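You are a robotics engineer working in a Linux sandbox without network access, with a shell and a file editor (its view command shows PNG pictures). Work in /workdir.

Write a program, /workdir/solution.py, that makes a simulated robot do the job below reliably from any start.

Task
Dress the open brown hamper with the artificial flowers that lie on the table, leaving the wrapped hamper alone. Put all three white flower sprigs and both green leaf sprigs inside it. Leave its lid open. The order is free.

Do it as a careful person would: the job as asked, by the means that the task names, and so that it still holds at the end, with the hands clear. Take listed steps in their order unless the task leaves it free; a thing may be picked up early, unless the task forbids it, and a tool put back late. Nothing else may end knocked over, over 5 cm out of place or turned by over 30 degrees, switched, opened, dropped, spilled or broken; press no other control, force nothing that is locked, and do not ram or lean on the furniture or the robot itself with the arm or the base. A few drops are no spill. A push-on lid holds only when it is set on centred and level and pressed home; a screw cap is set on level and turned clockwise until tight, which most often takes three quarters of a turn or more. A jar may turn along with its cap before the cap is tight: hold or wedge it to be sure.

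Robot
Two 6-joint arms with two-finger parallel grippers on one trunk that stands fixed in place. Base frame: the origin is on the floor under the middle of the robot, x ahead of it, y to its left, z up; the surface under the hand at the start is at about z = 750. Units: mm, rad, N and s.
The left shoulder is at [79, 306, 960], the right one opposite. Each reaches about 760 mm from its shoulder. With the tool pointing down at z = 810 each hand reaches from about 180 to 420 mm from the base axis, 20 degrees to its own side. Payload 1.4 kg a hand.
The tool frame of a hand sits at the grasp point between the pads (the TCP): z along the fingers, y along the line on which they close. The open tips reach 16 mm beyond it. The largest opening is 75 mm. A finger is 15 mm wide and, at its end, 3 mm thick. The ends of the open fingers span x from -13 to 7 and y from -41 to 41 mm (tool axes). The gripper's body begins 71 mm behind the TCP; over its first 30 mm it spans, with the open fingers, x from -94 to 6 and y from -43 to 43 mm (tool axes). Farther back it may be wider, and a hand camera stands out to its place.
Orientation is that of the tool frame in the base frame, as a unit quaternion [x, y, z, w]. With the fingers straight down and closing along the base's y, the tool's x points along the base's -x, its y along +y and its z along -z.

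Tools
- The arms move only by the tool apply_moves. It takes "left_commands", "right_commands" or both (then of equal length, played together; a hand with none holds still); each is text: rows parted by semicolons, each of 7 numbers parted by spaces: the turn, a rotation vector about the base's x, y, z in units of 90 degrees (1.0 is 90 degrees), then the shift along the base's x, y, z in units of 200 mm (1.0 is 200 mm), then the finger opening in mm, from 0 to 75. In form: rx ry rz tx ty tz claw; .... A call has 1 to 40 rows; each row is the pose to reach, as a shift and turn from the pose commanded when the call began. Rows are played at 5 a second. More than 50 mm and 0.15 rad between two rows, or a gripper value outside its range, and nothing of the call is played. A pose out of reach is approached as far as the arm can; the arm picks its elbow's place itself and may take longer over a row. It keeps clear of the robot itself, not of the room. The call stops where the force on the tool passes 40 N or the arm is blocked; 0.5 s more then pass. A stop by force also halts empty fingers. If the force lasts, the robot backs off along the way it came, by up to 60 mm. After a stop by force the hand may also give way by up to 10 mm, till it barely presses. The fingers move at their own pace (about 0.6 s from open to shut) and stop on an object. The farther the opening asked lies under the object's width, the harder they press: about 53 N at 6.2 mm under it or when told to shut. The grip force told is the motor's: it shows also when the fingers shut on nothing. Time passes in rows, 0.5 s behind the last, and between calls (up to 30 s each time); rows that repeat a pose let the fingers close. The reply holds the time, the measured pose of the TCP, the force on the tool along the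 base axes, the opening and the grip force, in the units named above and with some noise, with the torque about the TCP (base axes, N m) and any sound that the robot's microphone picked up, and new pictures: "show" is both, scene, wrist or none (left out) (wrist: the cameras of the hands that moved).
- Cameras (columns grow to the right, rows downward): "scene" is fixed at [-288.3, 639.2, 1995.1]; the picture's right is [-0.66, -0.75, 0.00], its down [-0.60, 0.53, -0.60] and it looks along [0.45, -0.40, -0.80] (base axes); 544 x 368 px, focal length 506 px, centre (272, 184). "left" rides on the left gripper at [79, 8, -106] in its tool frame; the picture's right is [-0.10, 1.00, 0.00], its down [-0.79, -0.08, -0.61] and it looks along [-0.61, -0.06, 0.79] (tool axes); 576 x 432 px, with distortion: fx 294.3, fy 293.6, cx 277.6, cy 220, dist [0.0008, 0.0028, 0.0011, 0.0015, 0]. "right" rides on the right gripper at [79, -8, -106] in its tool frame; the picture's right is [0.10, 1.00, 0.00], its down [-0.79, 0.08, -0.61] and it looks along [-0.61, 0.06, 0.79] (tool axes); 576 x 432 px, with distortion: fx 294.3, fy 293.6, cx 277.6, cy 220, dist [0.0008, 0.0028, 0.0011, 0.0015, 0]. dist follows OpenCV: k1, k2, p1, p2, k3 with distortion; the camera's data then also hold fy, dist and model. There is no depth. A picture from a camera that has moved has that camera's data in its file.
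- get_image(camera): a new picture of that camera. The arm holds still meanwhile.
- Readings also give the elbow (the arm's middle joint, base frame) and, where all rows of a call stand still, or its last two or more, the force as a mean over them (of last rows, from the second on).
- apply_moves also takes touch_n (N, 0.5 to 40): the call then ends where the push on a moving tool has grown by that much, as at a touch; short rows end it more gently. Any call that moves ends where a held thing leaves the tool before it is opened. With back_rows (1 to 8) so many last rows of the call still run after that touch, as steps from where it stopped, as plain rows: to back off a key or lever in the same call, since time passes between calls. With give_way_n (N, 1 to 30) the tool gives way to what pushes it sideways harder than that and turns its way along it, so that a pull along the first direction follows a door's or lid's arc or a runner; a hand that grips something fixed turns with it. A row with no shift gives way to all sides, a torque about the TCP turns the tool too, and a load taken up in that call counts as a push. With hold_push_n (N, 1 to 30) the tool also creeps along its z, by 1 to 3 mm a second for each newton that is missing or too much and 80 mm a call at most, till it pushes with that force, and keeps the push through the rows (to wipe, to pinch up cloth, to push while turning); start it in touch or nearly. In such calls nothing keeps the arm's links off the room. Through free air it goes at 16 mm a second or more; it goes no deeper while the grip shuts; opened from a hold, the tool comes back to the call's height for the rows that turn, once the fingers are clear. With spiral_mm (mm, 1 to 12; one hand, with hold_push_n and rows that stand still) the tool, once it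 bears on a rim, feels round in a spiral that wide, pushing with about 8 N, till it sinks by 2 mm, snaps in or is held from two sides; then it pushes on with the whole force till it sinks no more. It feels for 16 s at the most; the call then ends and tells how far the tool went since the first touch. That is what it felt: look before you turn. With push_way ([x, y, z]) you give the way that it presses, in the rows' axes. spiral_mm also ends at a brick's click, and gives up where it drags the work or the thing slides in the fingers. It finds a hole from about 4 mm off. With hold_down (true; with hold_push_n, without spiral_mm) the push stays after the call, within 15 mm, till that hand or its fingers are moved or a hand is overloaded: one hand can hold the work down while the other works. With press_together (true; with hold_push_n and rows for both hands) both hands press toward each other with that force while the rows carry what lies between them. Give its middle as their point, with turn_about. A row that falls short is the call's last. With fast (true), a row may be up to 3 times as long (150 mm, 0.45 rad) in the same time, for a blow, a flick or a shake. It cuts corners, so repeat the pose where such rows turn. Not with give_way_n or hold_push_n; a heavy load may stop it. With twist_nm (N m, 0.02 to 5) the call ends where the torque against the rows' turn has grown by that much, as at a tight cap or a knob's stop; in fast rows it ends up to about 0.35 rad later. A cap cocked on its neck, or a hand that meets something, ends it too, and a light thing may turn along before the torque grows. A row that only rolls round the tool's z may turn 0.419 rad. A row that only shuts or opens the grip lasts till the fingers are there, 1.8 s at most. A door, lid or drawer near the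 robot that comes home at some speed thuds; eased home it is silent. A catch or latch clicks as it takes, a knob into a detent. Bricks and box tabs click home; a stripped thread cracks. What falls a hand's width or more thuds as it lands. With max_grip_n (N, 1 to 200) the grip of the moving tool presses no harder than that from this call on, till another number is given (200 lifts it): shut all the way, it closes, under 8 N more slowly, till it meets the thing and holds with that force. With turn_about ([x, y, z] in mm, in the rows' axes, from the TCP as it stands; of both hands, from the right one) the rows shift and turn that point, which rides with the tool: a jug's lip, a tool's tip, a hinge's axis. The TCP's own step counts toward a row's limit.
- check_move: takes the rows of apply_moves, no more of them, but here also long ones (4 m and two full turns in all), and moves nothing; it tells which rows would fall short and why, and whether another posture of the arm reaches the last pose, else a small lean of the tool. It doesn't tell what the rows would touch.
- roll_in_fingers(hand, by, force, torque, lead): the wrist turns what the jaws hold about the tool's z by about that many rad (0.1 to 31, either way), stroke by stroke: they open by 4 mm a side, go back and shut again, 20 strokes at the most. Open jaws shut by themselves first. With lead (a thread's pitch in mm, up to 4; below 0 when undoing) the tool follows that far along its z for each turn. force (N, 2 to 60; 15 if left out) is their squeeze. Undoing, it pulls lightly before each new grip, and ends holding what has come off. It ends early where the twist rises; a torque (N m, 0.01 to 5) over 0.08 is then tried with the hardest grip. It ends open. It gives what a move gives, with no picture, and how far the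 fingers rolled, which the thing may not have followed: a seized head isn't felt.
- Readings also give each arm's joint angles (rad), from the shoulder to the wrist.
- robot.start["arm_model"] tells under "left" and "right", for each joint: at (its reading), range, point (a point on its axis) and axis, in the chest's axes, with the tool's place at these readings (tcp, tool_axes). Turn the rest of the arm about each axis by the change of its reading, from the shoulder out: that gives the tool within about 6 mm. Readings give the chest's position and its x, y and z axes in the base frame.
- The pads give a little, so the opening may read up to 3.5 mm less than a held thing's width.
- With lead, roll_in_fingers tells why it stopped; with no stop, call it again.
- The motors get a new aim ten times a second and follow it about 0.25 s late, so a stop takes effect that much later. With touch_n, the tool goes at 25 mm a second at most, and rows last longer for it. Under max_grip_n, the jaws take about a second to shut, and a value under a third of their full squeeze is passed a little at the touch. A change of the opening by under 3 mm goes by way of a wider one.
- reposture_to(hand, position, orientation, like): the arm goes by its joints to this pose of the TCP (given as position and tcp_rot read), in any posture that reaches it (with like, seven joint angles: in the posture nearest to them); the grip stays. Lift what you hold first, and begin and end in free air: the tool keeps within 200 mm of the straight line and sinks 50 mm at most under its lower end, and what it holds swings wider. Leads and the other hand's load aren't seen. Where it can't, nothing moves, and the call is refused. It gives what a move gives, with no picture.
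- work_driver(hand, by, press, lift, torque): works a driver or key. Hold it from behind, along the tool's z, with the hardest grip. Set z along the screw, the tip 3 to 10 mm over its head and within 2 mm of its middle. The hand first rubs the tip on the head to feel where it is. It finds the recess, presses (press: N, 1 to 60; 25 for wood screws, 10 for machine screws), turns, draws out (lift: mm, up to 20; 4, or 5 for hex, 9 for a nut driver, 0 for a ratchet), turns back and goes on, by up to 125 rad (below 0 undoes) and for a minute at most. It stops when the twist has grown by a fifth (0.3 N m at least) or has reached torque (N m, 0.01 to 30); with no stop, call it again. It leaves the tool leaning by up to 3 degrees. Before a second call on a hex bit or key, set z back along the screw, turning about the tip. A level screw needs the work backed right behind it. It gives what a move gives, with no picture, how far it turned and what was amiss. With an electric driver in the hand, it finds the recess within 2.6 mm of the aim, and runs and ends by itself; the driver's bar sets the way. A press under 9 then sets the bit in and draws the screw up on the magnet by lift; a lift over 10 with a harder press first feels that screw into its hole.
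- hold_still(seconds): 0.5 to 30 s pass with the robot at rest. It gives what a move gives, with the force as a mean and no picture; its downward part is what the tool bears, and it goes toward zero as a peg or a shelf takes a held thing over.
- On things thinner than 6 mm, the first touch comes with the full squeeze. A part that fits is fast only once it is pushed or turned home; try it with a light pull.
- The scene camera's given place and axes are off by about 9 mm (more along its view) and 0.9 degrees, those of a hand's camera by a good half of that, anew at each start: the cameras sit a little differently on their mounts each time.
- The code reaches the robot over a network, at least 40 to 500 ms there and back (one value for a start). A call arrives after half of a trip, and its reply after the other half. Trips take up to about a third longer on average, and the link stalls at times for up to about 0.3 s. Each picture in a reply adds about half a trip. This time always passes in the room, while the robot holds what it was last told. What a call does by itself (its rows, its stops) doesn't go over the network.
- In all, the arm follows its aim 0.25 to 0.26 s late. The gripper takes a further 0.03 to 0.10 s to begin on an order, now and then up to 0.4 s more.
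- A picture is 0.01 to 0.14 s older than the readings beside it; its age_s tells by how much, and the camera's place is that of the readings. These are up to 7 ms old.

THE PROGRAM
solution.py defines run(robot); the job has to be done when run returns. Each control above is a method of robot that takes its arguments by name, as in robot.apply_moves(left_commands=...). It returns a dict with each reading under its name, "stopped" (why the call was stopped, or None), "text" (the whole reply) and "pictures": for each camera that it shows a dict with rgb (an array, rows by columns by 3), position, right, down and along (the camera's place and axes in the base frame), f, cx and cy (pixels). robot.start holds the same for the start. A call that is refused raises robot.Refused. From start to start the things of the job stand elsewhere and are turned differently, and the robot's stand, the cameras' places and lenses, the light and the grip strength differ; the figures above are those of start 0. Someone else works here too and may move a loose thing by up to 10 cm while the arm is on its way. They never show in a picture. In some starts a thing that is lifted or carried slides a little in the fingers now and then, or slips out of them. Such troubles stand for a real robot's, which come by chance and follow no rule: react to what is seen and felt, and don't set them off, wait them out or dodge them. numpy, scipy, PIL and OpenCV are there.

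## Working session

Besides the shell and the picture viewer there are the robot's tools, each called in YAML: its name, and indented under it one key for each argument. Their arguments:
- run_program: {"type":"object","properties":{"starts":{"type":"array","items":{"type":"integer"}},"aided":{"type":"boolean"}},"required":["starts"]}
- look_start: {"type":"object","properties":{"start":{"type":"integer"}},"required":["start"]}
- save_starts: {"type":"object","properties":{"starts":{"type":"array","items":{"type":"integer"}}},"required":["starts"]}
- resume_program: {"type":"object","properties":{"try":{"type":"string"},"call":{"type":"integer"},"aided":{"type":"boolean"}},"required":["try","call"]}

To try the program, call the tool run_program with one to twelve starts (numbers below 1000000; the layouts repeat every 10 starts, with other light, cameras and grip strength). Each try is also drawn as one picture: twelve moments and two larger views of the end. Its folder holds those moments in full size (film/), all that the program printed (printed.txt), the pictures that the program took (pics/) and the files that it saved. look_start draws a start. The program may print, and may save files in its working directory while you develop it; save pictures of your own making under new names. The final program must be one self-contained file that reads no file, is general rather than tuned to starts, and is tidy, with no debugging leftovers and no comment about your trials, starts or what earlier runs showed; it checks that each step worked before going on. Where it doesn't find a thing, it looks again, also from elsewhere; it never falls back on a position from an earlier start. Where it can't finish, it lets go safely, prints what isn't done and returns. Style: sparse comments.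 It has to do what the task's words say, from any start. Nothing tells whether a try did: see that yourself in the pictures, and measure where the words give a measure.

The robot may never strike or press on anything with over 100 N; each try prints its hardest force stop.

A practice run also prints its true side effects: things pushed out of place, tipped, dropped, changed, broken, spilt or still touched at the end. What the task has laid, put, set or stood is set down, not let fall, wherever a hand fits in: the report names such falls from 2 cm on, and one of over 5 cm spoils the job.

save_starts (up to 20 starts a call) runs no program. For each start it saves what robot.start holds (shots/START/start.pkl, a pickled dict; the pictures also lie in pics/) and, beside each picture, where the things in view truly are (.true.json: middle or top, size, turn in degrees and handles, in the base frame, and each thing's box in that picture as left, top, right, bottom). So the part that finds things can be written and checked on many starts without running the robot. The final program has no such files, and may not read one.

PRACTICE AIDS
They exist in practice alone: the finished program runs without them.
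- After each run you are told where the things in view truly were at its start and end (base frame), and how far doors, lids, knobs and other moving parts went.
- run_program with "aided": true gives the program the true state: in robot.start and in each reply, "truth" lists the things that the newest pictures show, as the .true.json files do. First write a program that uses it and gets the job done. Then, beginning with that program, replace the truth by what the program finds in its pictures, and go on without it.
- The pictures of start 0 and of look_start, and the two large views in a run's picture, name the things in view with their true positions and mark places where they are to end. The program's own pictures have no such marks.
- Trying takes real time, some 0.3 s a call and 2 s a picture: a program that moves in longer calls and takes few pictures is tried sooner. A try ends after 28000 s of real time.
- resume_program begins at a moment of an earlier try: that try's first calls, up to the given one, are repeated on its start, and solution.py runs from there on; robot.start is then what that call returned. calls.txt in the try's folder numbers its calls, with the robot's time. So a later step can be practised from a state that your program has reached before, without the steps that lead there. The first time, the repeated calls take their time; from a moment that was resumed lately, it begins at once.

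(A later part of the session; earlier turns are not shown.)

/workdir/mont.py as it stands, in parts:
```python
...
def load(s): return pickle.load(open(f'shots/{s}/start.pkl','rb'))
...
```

View /workdir/viz/m0.png

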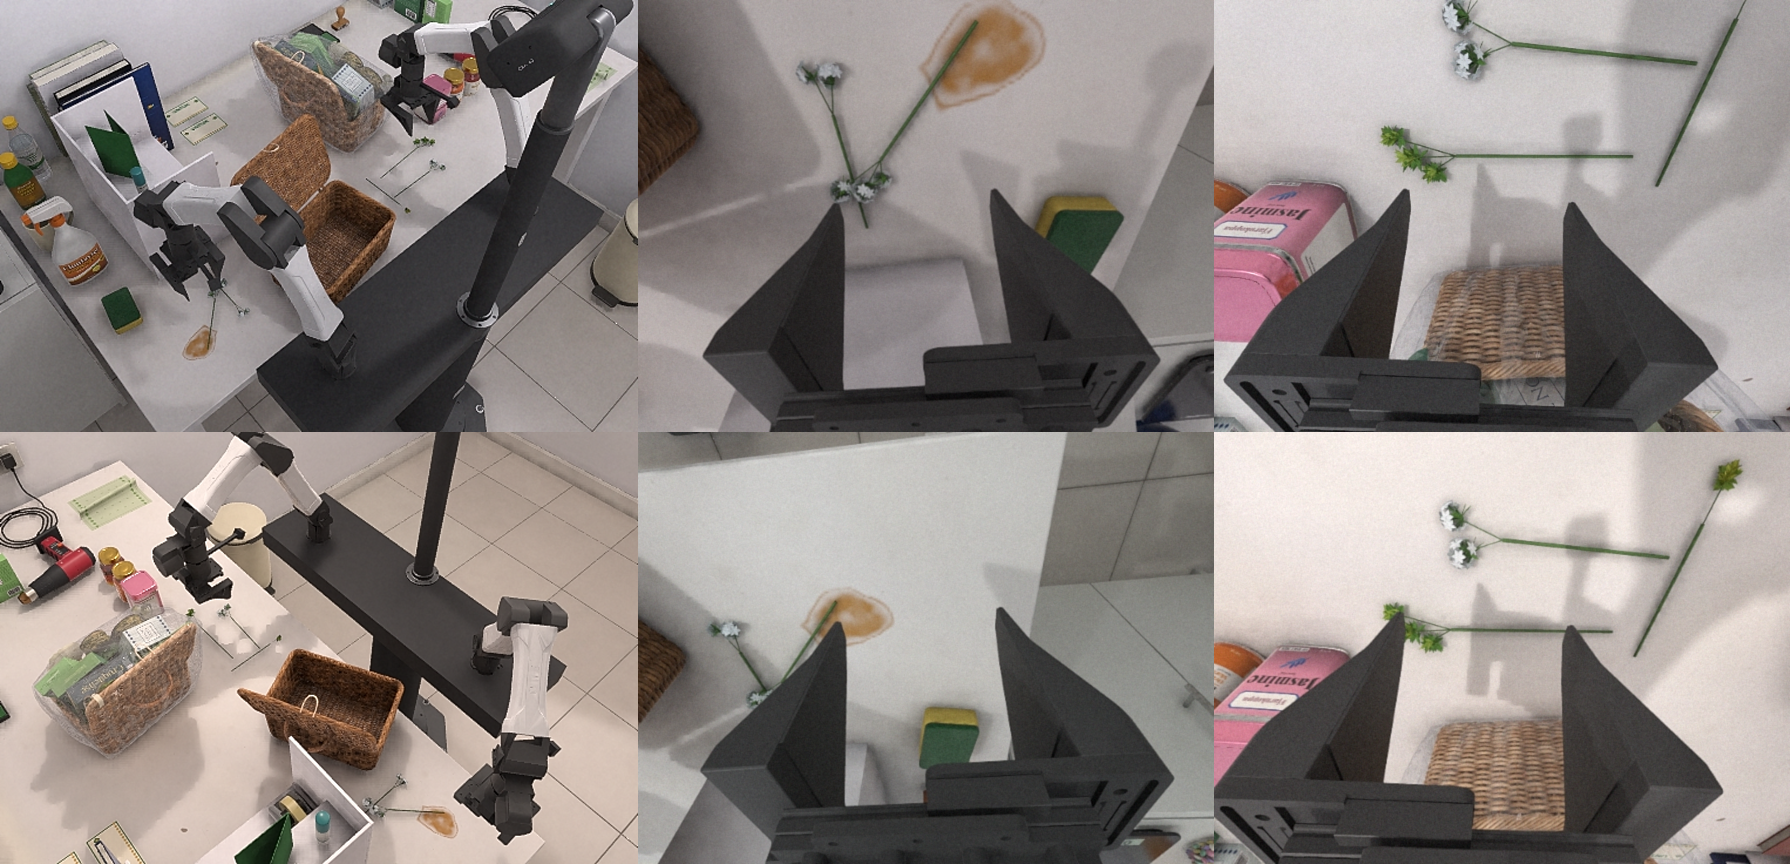

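View /workdir/viz/m2.png

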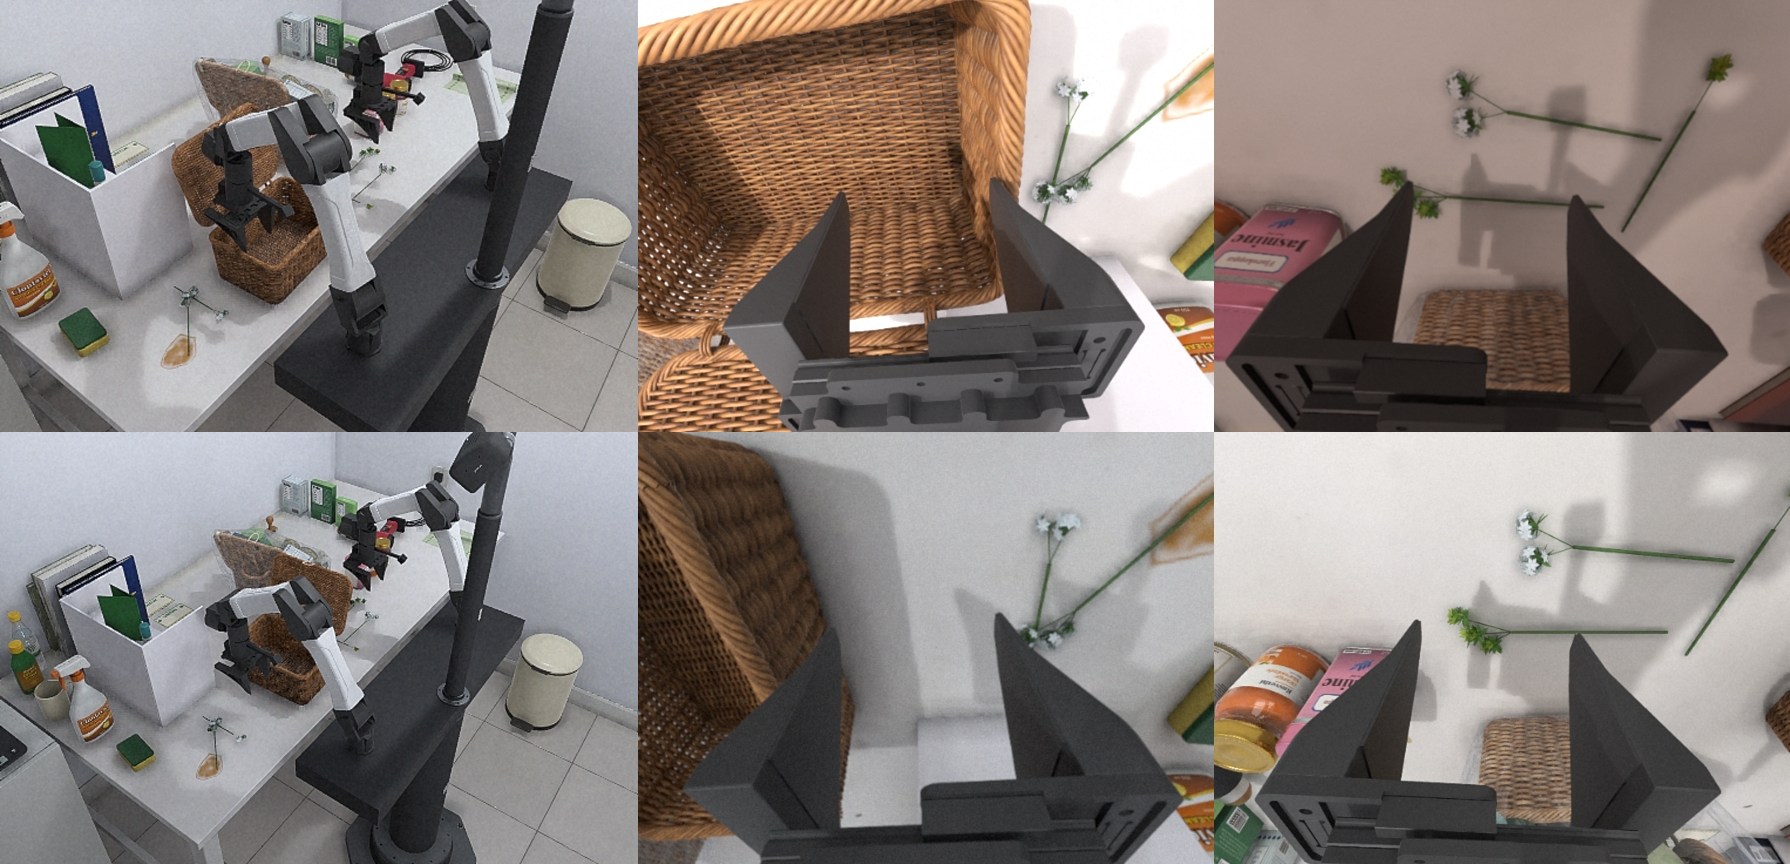

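View /workdir/viz/m4.png

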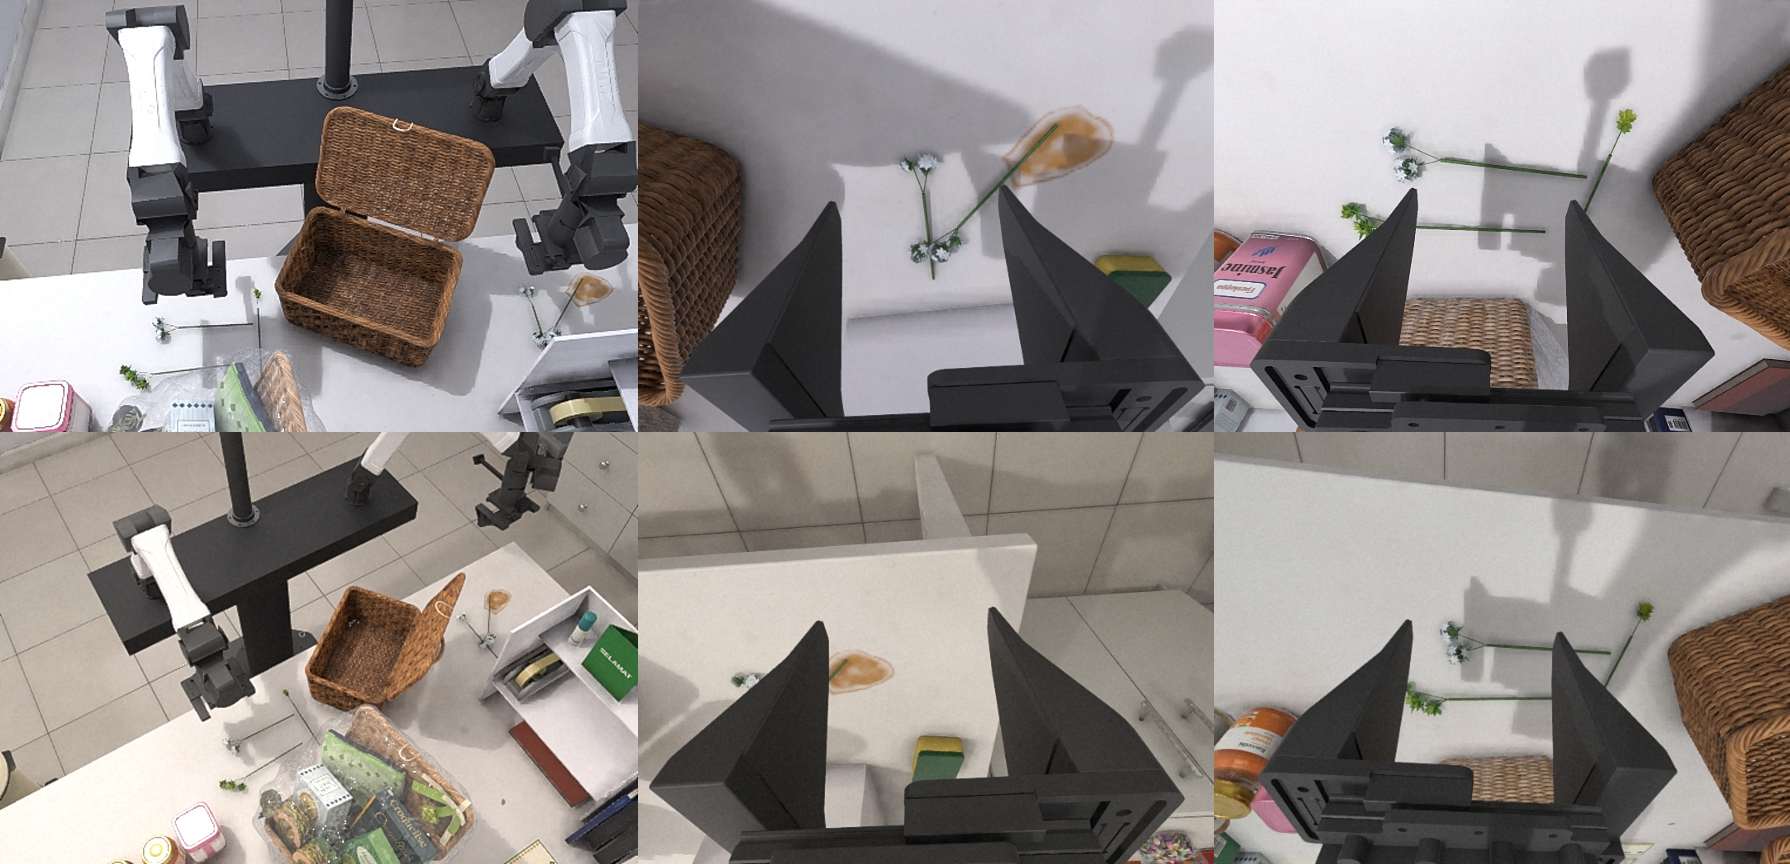

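View /workdir/viz/m6.png

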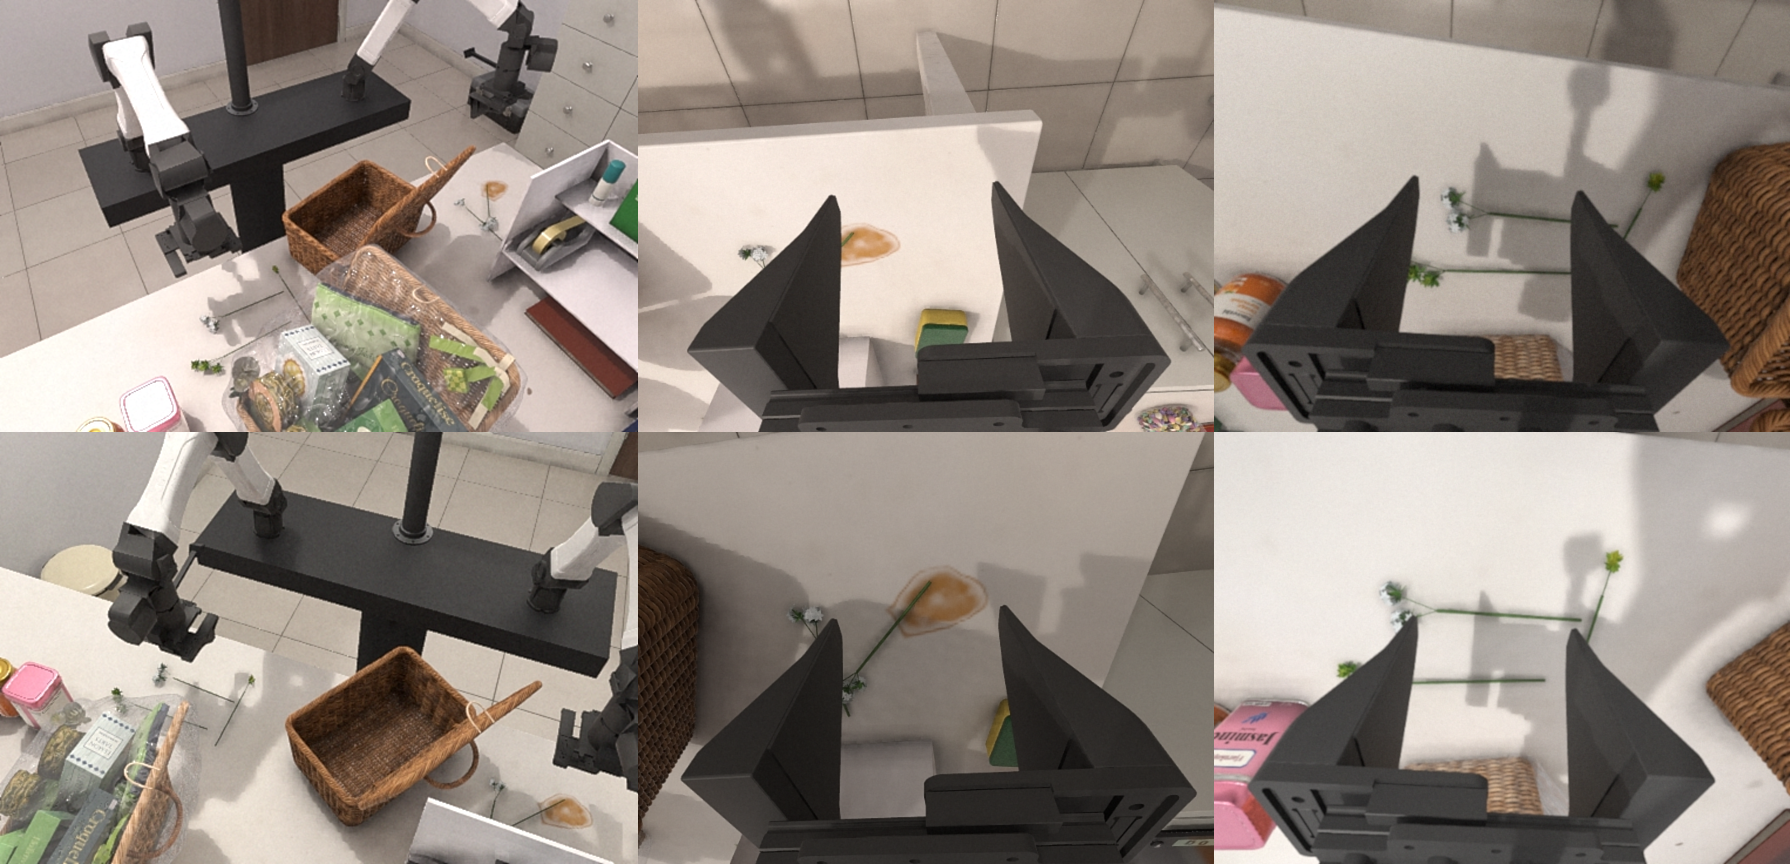

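View /workdir/viz/m8.png

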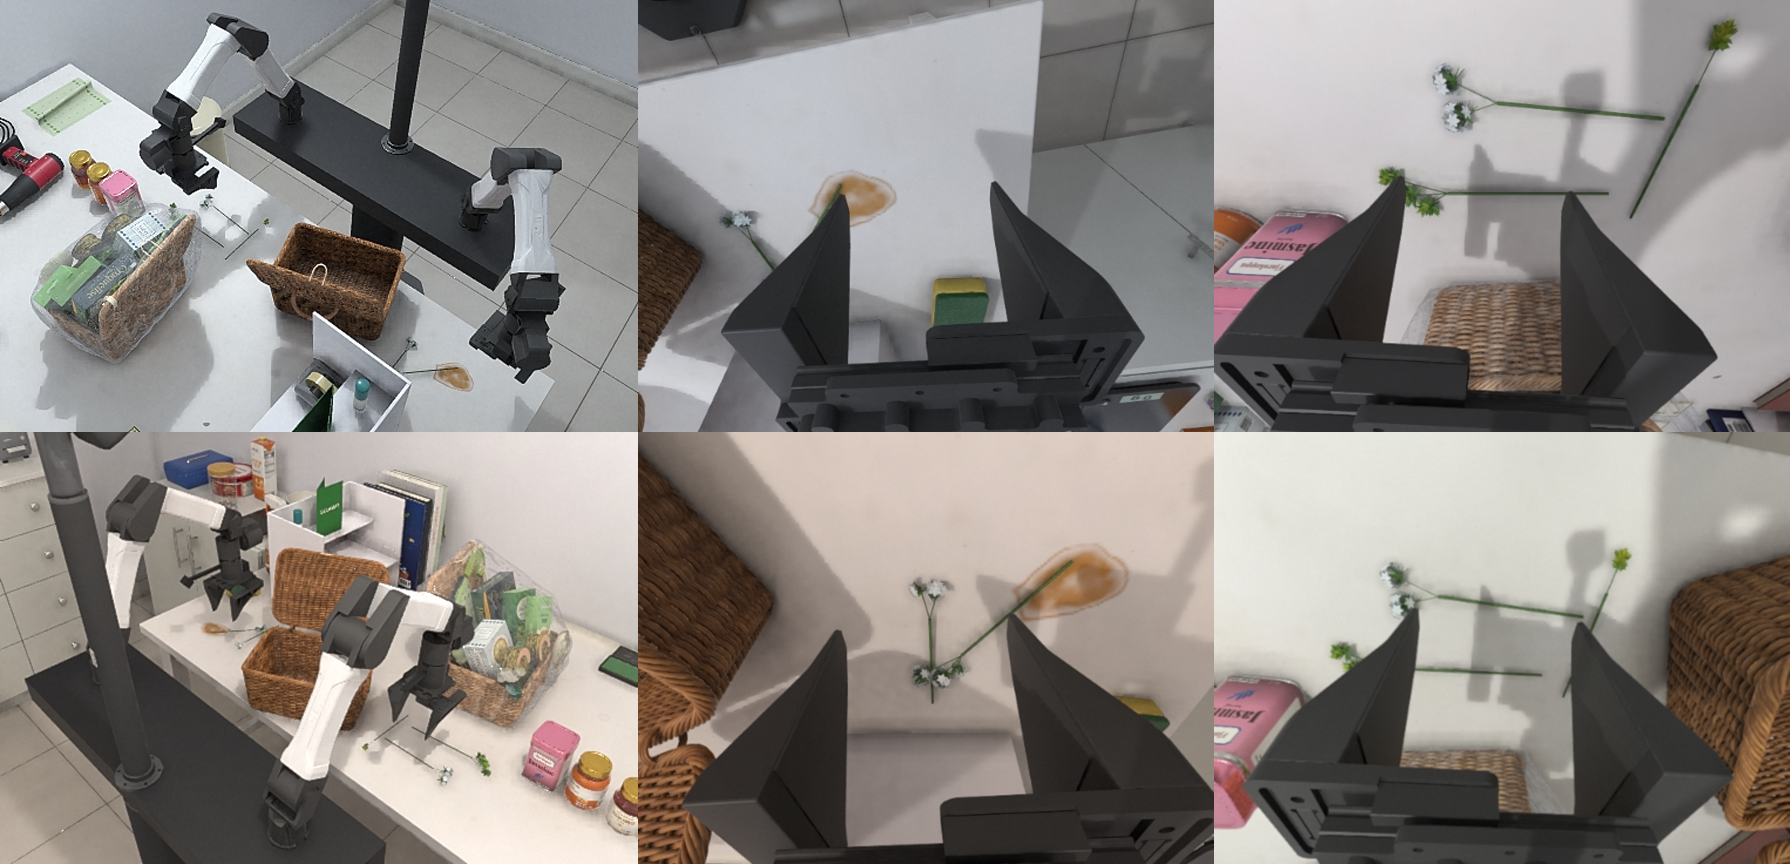

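```bash
cd /workdir && cat > tr.py <<'EOF'
import json, pickle, numpy as np
for s in range(20):
    seen={}
    for c in ('scene','left','right'):
        for t in json.load(open(f'shots/{s}/pics/000_{c}.true.json'))['things']:
            seen.setdefault((t['name'],tuple(t['centre'])),[t,[]])[1].append(c[0])
    d=pickle.load(open(f'shots/{s}/start.pkl','rb'))
    print('---',s,d['left_position'],d['right_position'],d['pictures']['scene']['position'])
    for (n,c),(t,cs) in sorted(seen.items()):
        if s<10 and ('sprig' in n or 'hamper' in n) or (s>=10 and 'hamper' in n): print('  ',n,c,t.get('size'),t.get('yaw'),t.get('tilt'),''.join(cs))
    if s<10: print('    other:',[(n[:10],)+tuple(int(x) for x in c) for (n,c) in seen if not('sprig' in n or 'hamper' in n)])
EOF
python3 tr.py
```

```text
--- 0 [378.3, 408.9, 886.0] [399.2, -301.8, 885.3] [-288.3  639.2 1995.1]
   brown hamper (304.0, 102.0, 812.0) [194.0, 283.0, 125.0] -169.0 0 slr
   leaf sprig (356.0, -150.0, 755.0) [19.0, 18.0, 167.0] -90.0 88 slr
   leaf sprig (419.0, -289.0, 756.0) [49.0, 36.0, 212.0] 4.0 87 slr
   white flower sprig (340.0, -252.0, 757.0) [47.0, 33.0, 180.0] -3.0 87 slr
   white flower sprig (378.0, 400.0, 757.0) [46.0, 32.0, 182.0] 48.0 87 slr
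   white flower sprig (400.0, 352.0, 755.0) [30.0, 18.0, 159.0] -90.0 88 slr
    other: [('tea tin li', 495, -470, 857), ('large broc', 604, -308, 900), ('lemon tart', 603, -254, 887), ('tea tin', 495, -470, 806), ('sponge', 520, 560, 766), ('prayer mat', 605, -161, 954), ('glue stick', 600, 390, 1009), ('lid', 495, -555, 849), ('orange mar', 495, -555, 801), ('small broc', 684, -316, 908)]
--- 1 [315.1, 548.0, 886.2] [398.1, -300.7, 884.3] [ 896.7  680.6 2016.4]
   brown hamper (398.0, 138.0, 812.0) [194.0, 283.0, 125.0] -153.0 0 slr
   leaf sprig (406.0, -150.0, 755.0) [19.0, 18.0, 167.0] -90.0 88 slr
   leaf sprig (469.0, -289.0, 756.0) [49.0, 36.0, 212.0] 4.0 87 slr
   white flower sprig (390.0, -252.0, 757.0) [47.0, 33.0, 180.0] -3.0 87 slr
   white flower sprig (428.0, 400.0, 757.0) [46.0, 32.0, 182.0] 48.0 87 slr
   white flower sprig (450.0, 352.0, 755.0) [30.0, 18.0, 159.0] -90.0 88 slr
    other: [('tea tin li', 545, -470, 857), ('tea tin', 545, -470, 806), ('large broc', 654, -308, 900), ('lemon tart', 653, -254, 887), ('sponge', 570, 560, 766), ('prayer mat', 655, -161, 954), ('lid', 545, -555, 849), ('orange mar', 545, -555, 801), ('small broc', 734, -316, 908), ('shrink fil', 726, -211, 903)]
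--- 2 [386.2, 222.9, 885.9] [397.6, -303.9, 884.1] [-284.2  899.6 1726.5]
   brown hamper (400.0, 134.0, 812.0) [194.0, 283.0, 125.0] -177.0 0 slr
   brown hamper lid (534.0, 141.0, 971.0) None None None slr
   leaf sprig (406.0, -150.0, 755.0) [19.0, 18.0, 167.0] -90.0 88 slr
   leaf sprig (469.0, -289.0, 756.0) [49.0, 36.0, 212.0] 4.0 87 slr
   white flower sprig (390.0, -252.0, 757.0) [47.0, 33.0, 180.0] -3.0 87 slr
   white flower sprig (428.0, 400.0, 757.0) [46.0, 32.0, 182.0] 48.0 87 slr
   white flower sprig (450.0, 352.0, 755.0) [30.0, 18.0, 159.0] -90.0 88 slr
    other: [('tea tin li', 545, -470, 857), ('tea tin', 545, -470, 806), ('large broc', 654, -308, 900), ('lemon tart', 653, -254, 887), ('lid', 545, -555, 849), ('prayer mat', 655, -161, 954), ('orange mar', 545, -555, 801), ('glue stick', 650, 390, 1009), ('shrink fil', 726, -211, 903)]
--- 3 [399.4, 297.5, 884.1] [396.9, -300.5, 884.1] [-435.9 1147.3 2014.6]
   brown hamper (453.0, 121.0, 812.0) [194.0, 283.0, 125.0] 93.0 0 slr
   brown hamper lid (460.0, -13.0, 971.0) None None None slr
   leaf sprig (406.0, -100.0, 755.0) [19.0, 18.0, 167.0] -90.0 88 slr
   leaf sprig (469.0, -239.0, 756.0) [49.0, 36.0, 212.0] 4.0 87 slr
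   white flower sprig (390.0, -202.0, 757.0) [47.0, 33.0, 180.0] -3.0 87 slr
   white flower sprig (428.0, 450.0, 757.0) [46.0, 32.0, 182.0] 48.0 87 slr
   white flower sprig (450.0, 402.0, 755.0) [30.0, 18.0, 159.0] -90.0 88 slr
    other: [('tea tin li', 545, -420, 857), ('tea tin', 545, -420, 806), ('lid', 545, -505, 849), ('large broc', 654, -258, 900), ('orange mar', 545, -505, 801), ('lemon tart', 653, -204, 887), ('glue stick', 650, 440, 1009), ('prayer mat', 655, -111, 954), ('lid', 545, -590, 842)]
--- 4 [397.8, 299.9, 885.5] [394.2, -299.6, 884.2] [ 917.1 -134.  1748.7]
   brown hamper (422.0, -1.0, 812.0) [194.0, 283.0, 125.0] -27.0 0 slr
   brown hamper lid (303.0, 60.0, 971.0) None None None slr
   leaf sprig (456.0, -200.0, 755.0) [19.0, 18.0, 167.0] -90.0 88 slr
   leaf sprig (519.0, -339.0, 756.0) [49.0, 36.0, 212.0] 4.0 87 slr
   white flower sprig (440.0, -302.0, 757.0) [47.0, 33.0, 180.0] -3.0 87 slr
   white flower sprig (478.0, 350.0, 757.0) [46.0, 32.0, 182.0] 48.0 87 slr
   white flower sprig (500.0, 302.0, 755.0) [30.0, 18.0, 159.0] -90.0 88 slr
    other: [('tape dispe', 695, 275, 895), ('tea tin li', 595, -520, 857), ('lemon tart', 703, -304, 887), ('tea tin', 595, -520, 806), ('prayer mat', 705, -211, 954), ('sponge', 620, 510, 766), ('lid', 595, -605, 849), ('orange mar', 595, -605, 801), ('shrink fil', 776, -261, 903)]
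--- 5 [330.7, 532.2, 892.6] [397.2, -303.1, 884.2] [1052.2 -415.6 2039.5]
   brown hamper (467.0, 49.0, 812.0) [194.0, 283.0, 125.0] -145.0 0 slr
   leaf sprig (506.0, -150.0, 755.0) [19.0, 18.0, 167.0] -90.0 88 slr
   leaf sprig (569.0, -289.0, 756.0) [49.0, 36.0, 212.0] 4.0 87 slr
   white flower sprig (490.0, -252.0, 757.0) [47.0, 33.0, 180.0] -3.0 87 slr
   white flower sprig (528.0, 400.0, 757.0) [46.0, 32.0, 182.0] 48.0 87 slr
   white flower sprig (550.0, 352.0, 755.0) [30.0, 18.0, 159.0] -90.0 88 slr
    other: [('tea tin li', 645, -470, 857), ('tea tin', 645, -470, 806), ('lid', 645, -555, 849), ('large broc', 754, -308, 900), ('lemon tart', 753, -254, 887), ('sponge', 670, 560, 766), ('orange mar', 645, -555, 801), ('prayer mat', 755, -161, 954), ('lid', 645, -640, 842), ('honey jar', 645, -640, 798)]
--- 6 [332.0, 531.9, 889.8] [398.6, -299.5, 884.7] [1026.5 -395.3 1582.4]
   brown hamper (453.0, 45.0, 812.0) [194.0, 283.0, 125.0] -166.0 0 slr
   brown hamper lid (583.0, 78.0, 971.0) None None None slr
   leaf sprig (506.0, -150.0, 755.0) [19.0, 18.0, 167.0] -90.0 88 slr
   leaf sprig (569.0, -289.0, 756.0) [49.0, 36.0, 212.0] 4.0 87 slr
   white flower sprig (490.0, -252.0, 757.0) [47.0, 33.0, 180.0] -3.0 87 slr
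   white flower sprig (528.0, 400.0, 757.0) [46.0, 32.0, 182.0] 48.0 87 slr
   white flower sprig (550.0, 352.0, 755.0) [30.0, 18.0, 159.0] -90.0 88 slr
    other: [('tea tin li', 645, -470, 857), ('tea tin', 645, -470, 806), ('large broc', 754, -308, 900), ('lid', 645, -555, 849), ('lemon tart', 753, -254, 887), ('sponge', 670, 560, 766), ('orange mar', 645, -555, 801), ('prayer mat', 755, -161, 954), ('honey jar', 645, -640, 798)]
--- 7 [378.2, 409.7, 885.2] [397.0, -299.8, 883.3] [ 969.3  171.2 1709.1]
   brown hamper (445.0, 81.0, 812.0) [194.0, 283.0, 125.0] -122.0 0 slr
   brown hamper lid (516.0, 194.0, 971.0) None None None slr
   leaf sprig (456.0, -200.0, 755.0) [19.0, 18.0, 167.0] -90.0 88 slr
   leaf sprig (519.0, -339.0, 756.0) [49.0, 36.0, 212.0] 4.0 87 slr
   white flower sprig (440.0, -302.0, 757.0) [47.0, 33.0, 180.0] -3.0 87 slr
   white flower sprig (478.0, 350.0, 757.0) [46.0, 32.0, 182.0] 48.0 87 slr
   white flower sprig (500.0, 302.0, 755.0) [30.0, 18.0, 159.0] -90.0 88 slr
    other: [('sponge', 620, 510, 766), ('tea tin li', 595, -520, 857), ('lemon tart', 703, -304, 887), ('tea tin', 595, -520, 806), ('large broc', 704, -358, 900), ('prayer mat', 705, -211, 954), ('lid', 595, -605, 849), ('orange mar', 595, -605, 801), ('shrink fil', 776, -261, 903)]
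--- 8 [316.4, 542.2, 886.2] [397.7, -299.1, 884.2] [1006.7  587.5 1997.1]
   brown hamper (391.0, 136.0, 812.0) [194.0, 283.0, 125.0] -161.0 0 slr
   leaf sprig (406.0, -150.0, 755.0) [19.0, 18.0, 167.0] -90.0 88 slr
   leaf sprig (469.0, -289.0, 756.0) [49.0, 36.0, 212.0] 4.0 87 slr
   white flower sprig (390.0, -252.0, 757.0) [47.0, 33.0, 180.0] -3.0 87 slr
   white flower sprig (428.0, 400.0, 757.0) [46.0, 32.0, 182.0] 48.0 87 slr
   white flower sprig (450.0, 352.0, 755.0) [30.0, 18.0, 159.0] -90.0 88 slr
    other: [('tea tin li', 545, -470, 857), ('tea tin', 545, -470, 806), ('large broc', 654, -308, 900), ('lemon tart', 653, -254, 887), ('sponge', 570, 560, 766), ('prayer mat', 655, -161, 954), ('lid', 545, -555, 849), ('orange mar', 545, -555, 801), ('small broc', 734, -316, 908), ('shrink fil', 726, -211, 903)]
--- 9 [394.4, 301.2, 886.3] [399.0, -299.9, 884.5] [-358.1 -785.5 1714.9]
   brown hamper (423.0, 13.0, 812.0) [194.0, 283.0, 125.0] -154.0 0 slr
   brown hamper lid (544.0, 71.0, 971.0) None None None slr
   leaf sprig (456.0, -200.0, 755.0) [19.0, 18.0, 167.0] -90.0 88 slr
   leaf sprig (519.0, -339.0, 756.0) [49.0, 36.0, 212.0] 4.0 87 slr
   white flower sprig (440.0, -302.0, 757.0) [47.0, 33.0, 180.0] -3.0 87 slr
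   white flower sprig (478.0, 350.0, 757.0) [46.0, 32.0, 182.0] 48.0 87 slr
   white flower sprig (500.0, 302.0, 755.0) [30.0, 18.0, 159.0] -90.0 88 slr
    other: [('tea tin li', 595, -520, 857), ('lemon tart', 703, -304, 887), ('tea tin', 595, -520, 806), ('large broc', 704, -358, 900), ('prayer mat', 705, -211, 954), ('sponge', 620, 510, 766), ('glue stick', 700, 340, 1009), ('lid', 595, -605, 849), ('orange mar', 595, -605, 801)]
--- 10 [378.1, 408.9, 886.9] [399.3, -299.3, 886.0] [ 923.5 -398.8 1508.8]
   brown hamper (304.0, 102.0, 812.0) [194.0, 283.0, 125.0] -169.0 0 slr
--- 11 [316.1, 547.3, 886.0] [398.2, -300.6, 884.5] [ 877.9  294.8 1761. ]
   brown hamper (398.0, 138.0, 812.0) [194.0, 283.0, 125.0] -153.0 0 slr
--- 12 [385.1, 221.6, 885.1] [397.7, -303.6, 884.3] [-162.1  636.8 1519.9]
   brown hamper (400.0, 134.0, 812.0) [194.0, 283.0, 125.0] -177.0 0 slr
   brown hamper lid (534.0, 141.0, 971.0) None None None slr
   packed hamper (721.0, -260.0, 841.0) [226.0, 308.0, 182.0] -81.0 0 slr
--- 13 [300.8, 566.3, 887.7] [397.0, -299.8, 884.0] [-225.2 -845.9 1624.3]
   brown hamper (453.0, 121.0, 812.0) [194.0, 283.0, 125.0] 93.0 0 slr
   brown hamper lid (460.0, -13.0, 971.0) None None None slr
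--- 14 [398.1, 297.0, 885.6] [394.0, -300.5, 884.9] [ 952.7 -317.4 1666.2]
   brown hamper (422.0, -1.0, 812.0) [194.0, 283.0, 125.0] -27.0 0 slr
   brown hamper lid (303.0, 60.0, 971.0) None None None slr
--- 15 [330.7, 532.2, 892.4] [397.2, -303.0, 884.3] [ 954.6 -333.2 1690. ]
   brown hamper (467.0, 49.0, 812.0) [194.0, 283.0, 125.0] -145.0 0 slr
--- 16 [330.7, 532.4, 889.5] [398.4, -303.3, 884.7] [ 981.4 -492.8 1541.9]
   brown hamper (453.0, 45.0, 812.0) [194.0, 283.0, 125.0] -166.0 0 slr
   brown hamper lid (583.0, 78.0, 971.0) None None None slr
--- 17 [378.4, 409.1, 884.4] [397.0, -299.3, 882.8] [ 813.9 1000.8 1671.4]
   brown hamper (445.0, 81.0, 812.0) [194.0, 283.0, 125.0] -122.0 0 slr
   brown hamper lid (516.0, 194.0, 971.0) None None None slr
--- 18 [315.0, 543.8, 886.9] [397.6, -302.8, 884.4] [ 953.2  221.9 1717.4]
   brown hamper (391.0, 136.0, 812.0) [194.0, 283.0, 125.0] -161.0 0 slr
--- 19 [394.7, 301.3, 886.2] [399.1, -300.6, 884.1] [ 985.  -424.1 1576.1]
   brown hamper (423.0, 13.0, 812.0) [194.0, 283.0, 125.0] -154.0 0 slr
   brown hamper lid (544.0, 71.0, 971.0) None None None slr
```

```bash
cd /workdir && cat > kin0.py <<'EOF'
import pickle, numpy as np
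from scipy.spatial.transform import Rotation as Rot
np.set_printoptions(precision=3,suppress=True,linewidth=200)
for s in (0,1,5,13):
  d=pickle.load(open(f'shots/{s}/start.pkl','rb'))
  for h in ('left','right'):
    m=d['arm_model'][h]
    P=np.array(m['point']);A=np.array(m['axis']);at=np.array(m['at'])
    tcp=np.array(m['tcp']);T=np.array(m['tool_axes'])
    q=np.array([0,0,0,np.pi/2,np.pi/2,np.pi/2,0])
    P2=P.copy();A2=A.copy();t=tcp.copy();T2=T.copy()
    for j in range(7):
        if j==2: continue
        R=Rot.from_rotvec(A2[j]/np.linalg.norm(A2[j])*(q[j]-at[j])).as_matrix()
        o=P2[j].copy()
        P2[j+1:]=(P2[j+1:]-o)@R.T+o;A2[j+1:]=A2[j+1:]@R.T;t=R@(t-o)+o;T2=T2@R.T
    print(s,h,P2[[0,1,3,4,5,6]].round(1).tolist(),A2[[0,1,5,6]].round(2).tolist(),t,T2.round(3).tolist())
  print(d['chest position'],d['chest axes'])
  for h in ('left','right'):
    p=d['pictures'][h];R=Rot.from_quat(d[h+'_tcp_rot']).as_matrix()
    print(R.T@(p['position']-d[h+'_position']),R.T@p['right'],R.T@p['down'],R.T@p['along'],p['f'],p['fy'],p['cx'],p['cy'],p['dist'])
EOF
python3 kin0.py
python3 - <<'EOF'
import pickle,cv2,numpy as np
a=pickle.load(open('/workdir/shots/3/start.pkl','rb'))['pictures']['scene']['rgb']
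b=pickle.load(open('/workdir/shots/13/start.pkl','rb'))['pictures']['scene']['rgb']
c=pickle.load(open('/workdir/shots/14/start.pkl','rb'))['pictures']['scene']['rgb']
d=pickle.load(open('/workdir/shots/17/start.pkl','rb'))['pictures']['scene']['rgb']
im=np.vstack([np.hstack([a,b]),np.hstack([c,d])])
cv2.imwrite('/workdir/viz/a.png',cv2.resize(im,None,fx=1.6,fy=1.6,interpolation=cv2.INTER_CUBIC)[:,:,::-1])
EOF
```

```text
0 left [[60.0, 300.0, -40.9], [80.0, 299.9, 0.0], [80.0, 300.0, 264.0], [325.1, 299.9, 324.0], [364.5, 300.0, 250.0], [325.0, 300.0, 214.7]] [[0.0, 0.0, -1.0], [0.0, 1.0, 0.0], [1.0, -0.0, -0.0], [0.0, -0.0, 1.0]] [280.992 300.06   83.719] [[-1.0, -0.0, 0.0], [-0.0, 1.0, 0.0], [-0.0, 0.0, -1.0]]
0 right [[60.0, -300.0, -40.9], [80.0, -300.0, 0.0], [80.0, -299.9, 264.0], [325.1, -300.0, 324.0], [364.5, -300.0, 250.0], [325.1, -300.0, 214.7]] [[0.0, 0.0, 1.0], [0.0, 1.0, 0.0], [-1.0, 0.0, 0.0], [-0.0, 0.0, -1.0]] [ 280.964 -299.984   83.764] [[-1.0, 0.0, 0.0], [0.0, 1.0, 0.0], [-0.0, 0.0, -1.0]]
[-0.0, 0.1, 960.0] [[1.0, 0.0, 0.0], [0.0, 1.0, 0.0], [0.0, 0.0, 1.0]]
[  78.849    7.819 -106.396] [-0.098  0.995  0.   ] [-0.788 -0.078 -0.611] [-0.608 -0.06   0.792] 294.3 293.6 277.6 220.0 [0.001 0.003 0.001 0.002 0.   ]
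[  79.628   -8.046 -107.357] [0.098 0.995 0.001] [-0.787  0.078 -0.612] [-0.609  0.06   0.791] 294.3 293.6 277.6 220.0 [0.001 0.003 0.001 0.002 0.   ]
1 left [[60.0, 300.0, -40.9], [80.0, 300.0, 0.0], [79.9, 300.0, 264.0], [325.0, 299.9, 324.0], [364.4, 300.0, 250.0], [325.0, 300.0, 214.7]] [[0.0, 0.0, -1.0], [0.0, 1.0, 0.0], [1.0, -0.0, -0.0], [0.0, 0.0, 1.0]] [281.009 300.018  83.749] [[-1.0, 0.0, 0.0], [0.0, 1.0, -0.0], [-0.0, -0.0, -1.0]]
1 right [[60.0, -300.0, -40.9], [80.0, -300.0, 0.0], [80.1, -300.0, 264.0], [325.1, -300.0, 324.0], [364.5, -300.0, 250.0], [325.0, -300.0, 214.7]] [[0.0, 0.0, 1.0], [0.0, 1.0, 0.0], [-1.0, 0.0, 0.0], [-0.0, 0.0, -1.0]] [ 280.944 -299.984   83.668] [[-1.0, 0.0, 0.0], [0.0, 1.0, 0.0], [-0.0, 0.0, -1.0]]
[-0.1, -0.0, 960.1] [[1.0, 0.0, 0.0], [0.0, 1.0, 0.0], [0.0, 0.0, 1.0]]
[  78.962    7.304 -106.269] [-0.098  0.995  0.   ] [-0.787 -0.077 -0.612] [-0.609 -0.06   0.791] 294.3 293.6 277.6 220.0 [0.001 0.003 0.001 0.002 0.   ]
[  79.571   -7.756 -107.468] [0.097 0.995 0.001] [-0.786  0.078 -0.613] [-0.61   0.059  0.79 ] 294.3 293.6 277.6 220.0 [0.001 0.003 0.001 0.002 0.   ]
5 left [[60.0, 300.0, -40.9], [80.0, 300.0, 0.0], [80.0, 300.0, 264.0], [325.0, 300.0, 323.9], [364.5, 300.0, 250.0], [325.1, 300.0, 214.7]] [[0.0, 0.0, -1.0], [0.0, 1.0, 0.0], [1.0, -0.0, 0.0], [0.0, -0.0, 1.0]] [280.99  300.013  83.721] [[-1.0, 0.0, 0.0], [0.0, 1.0, 0.0], [-0.0, 0.0, -1.0]]
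5 right [[60.0, -300.0, -40.9], [80.0, -300.0, 0.0], [80.0, -300.0, 264.0], [325.0, -299.9, 324.0], [364.6, -300.0, 250.0], [325.0, -300.0, 214.7]] [[0.0, 0.0, 1.0], [-0.0, 1.0, 0.0], [-1.0, -0.0, -0.0], [0.0, 0.0, -1.0]] [ 281.019 -299.957   83.7  ] [[-1.0, 0.0, -0.0], [0.0, 1.0, 0.0], [0.0, 0.0, -1.0]]
[0.0, -0.0, 959.9] [[1.0, 0.0, 0.0], [0.0, 1.0, 0.0], [0.0, 0.0, 1.0]]
[  78.92     8.01  -106.031] [-0.098  0.995 -0.001] [-0.787 -0.078 -0.612] [-0.609 -0.059  0.791] 294.3 293.6 277.6 220.0 [0.001 0.003 0.001 0.002 0.   ]
[  79.485   -7.902 -107.155] [0.099 0.995 0.001] [-0.787  0.079 -0.611] [-0.608  0.06   0.791] 294.3 293.6 277.6 220.0 [0.001 0.003 0.001 0.002 0.   ]
13 left [[60.0, 300.0, -40.9], [80.0, 300.0, 0.0], [80.0, 300.0, 264.0], [325.0, 300.0, 324.0], [364.5, 300.0, 250.0], [325.0, 300.0, 214.8]] [[0.0, 0.0, -1.0], [-0.0, 1.0, 0.0], [1.0, 0.0, -0.0], [-0.0, 0.0, 1.0]] [281.038 300.021  83.694] [[-1.0, 0.0, 0.0], [-0.0, 1.0, -0.0], [0.0, -0.0, -1.0]]
13 right [[60.0, -300.0, -40.9], [80.0, -300.0, 0.0], [80.0, -300.0, 263.9], [325.0, -300.0, 324.0], [364.5, -300.0, 250.0], [325.0, -300.0, 214.7]] [[0.0, 0.0, 1.0], [0.0, 1.0, 0.0], [-1.0, 0.0, 0.0], [0.0, 0.0, -1.0]] [ 280.961 -299.976   83.674] [[-1.0, 0.0, 0.0], [0.0, 1.0, 0.0], [0.0, 0.0, -1.0]]
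[0.1, 0.1, 960.2] [[1.0, 0.0, 0.0], [0.0, 1.0, 0.0], [0.0, 0.0, 1.0]]
[  79.838    7.57  -106.325] [-0.096  0.995 -0.001] [-0.787 -0.076 -0.612] [-0.609 -0.058  0.791] 294.3 293.6 277.6 220.0 [0.001 0.003 0.001 0.002 0.   ]
[  79.576   -7.822 -107.079] [ 0.1    0.995 -0.002] [-0.786  0.078 -0.613] [-0.61   0.063  0.79 ] 294.3 293.6 277.6 220.0 [0.001 0.003 0.001 0.002 0.   ]
```

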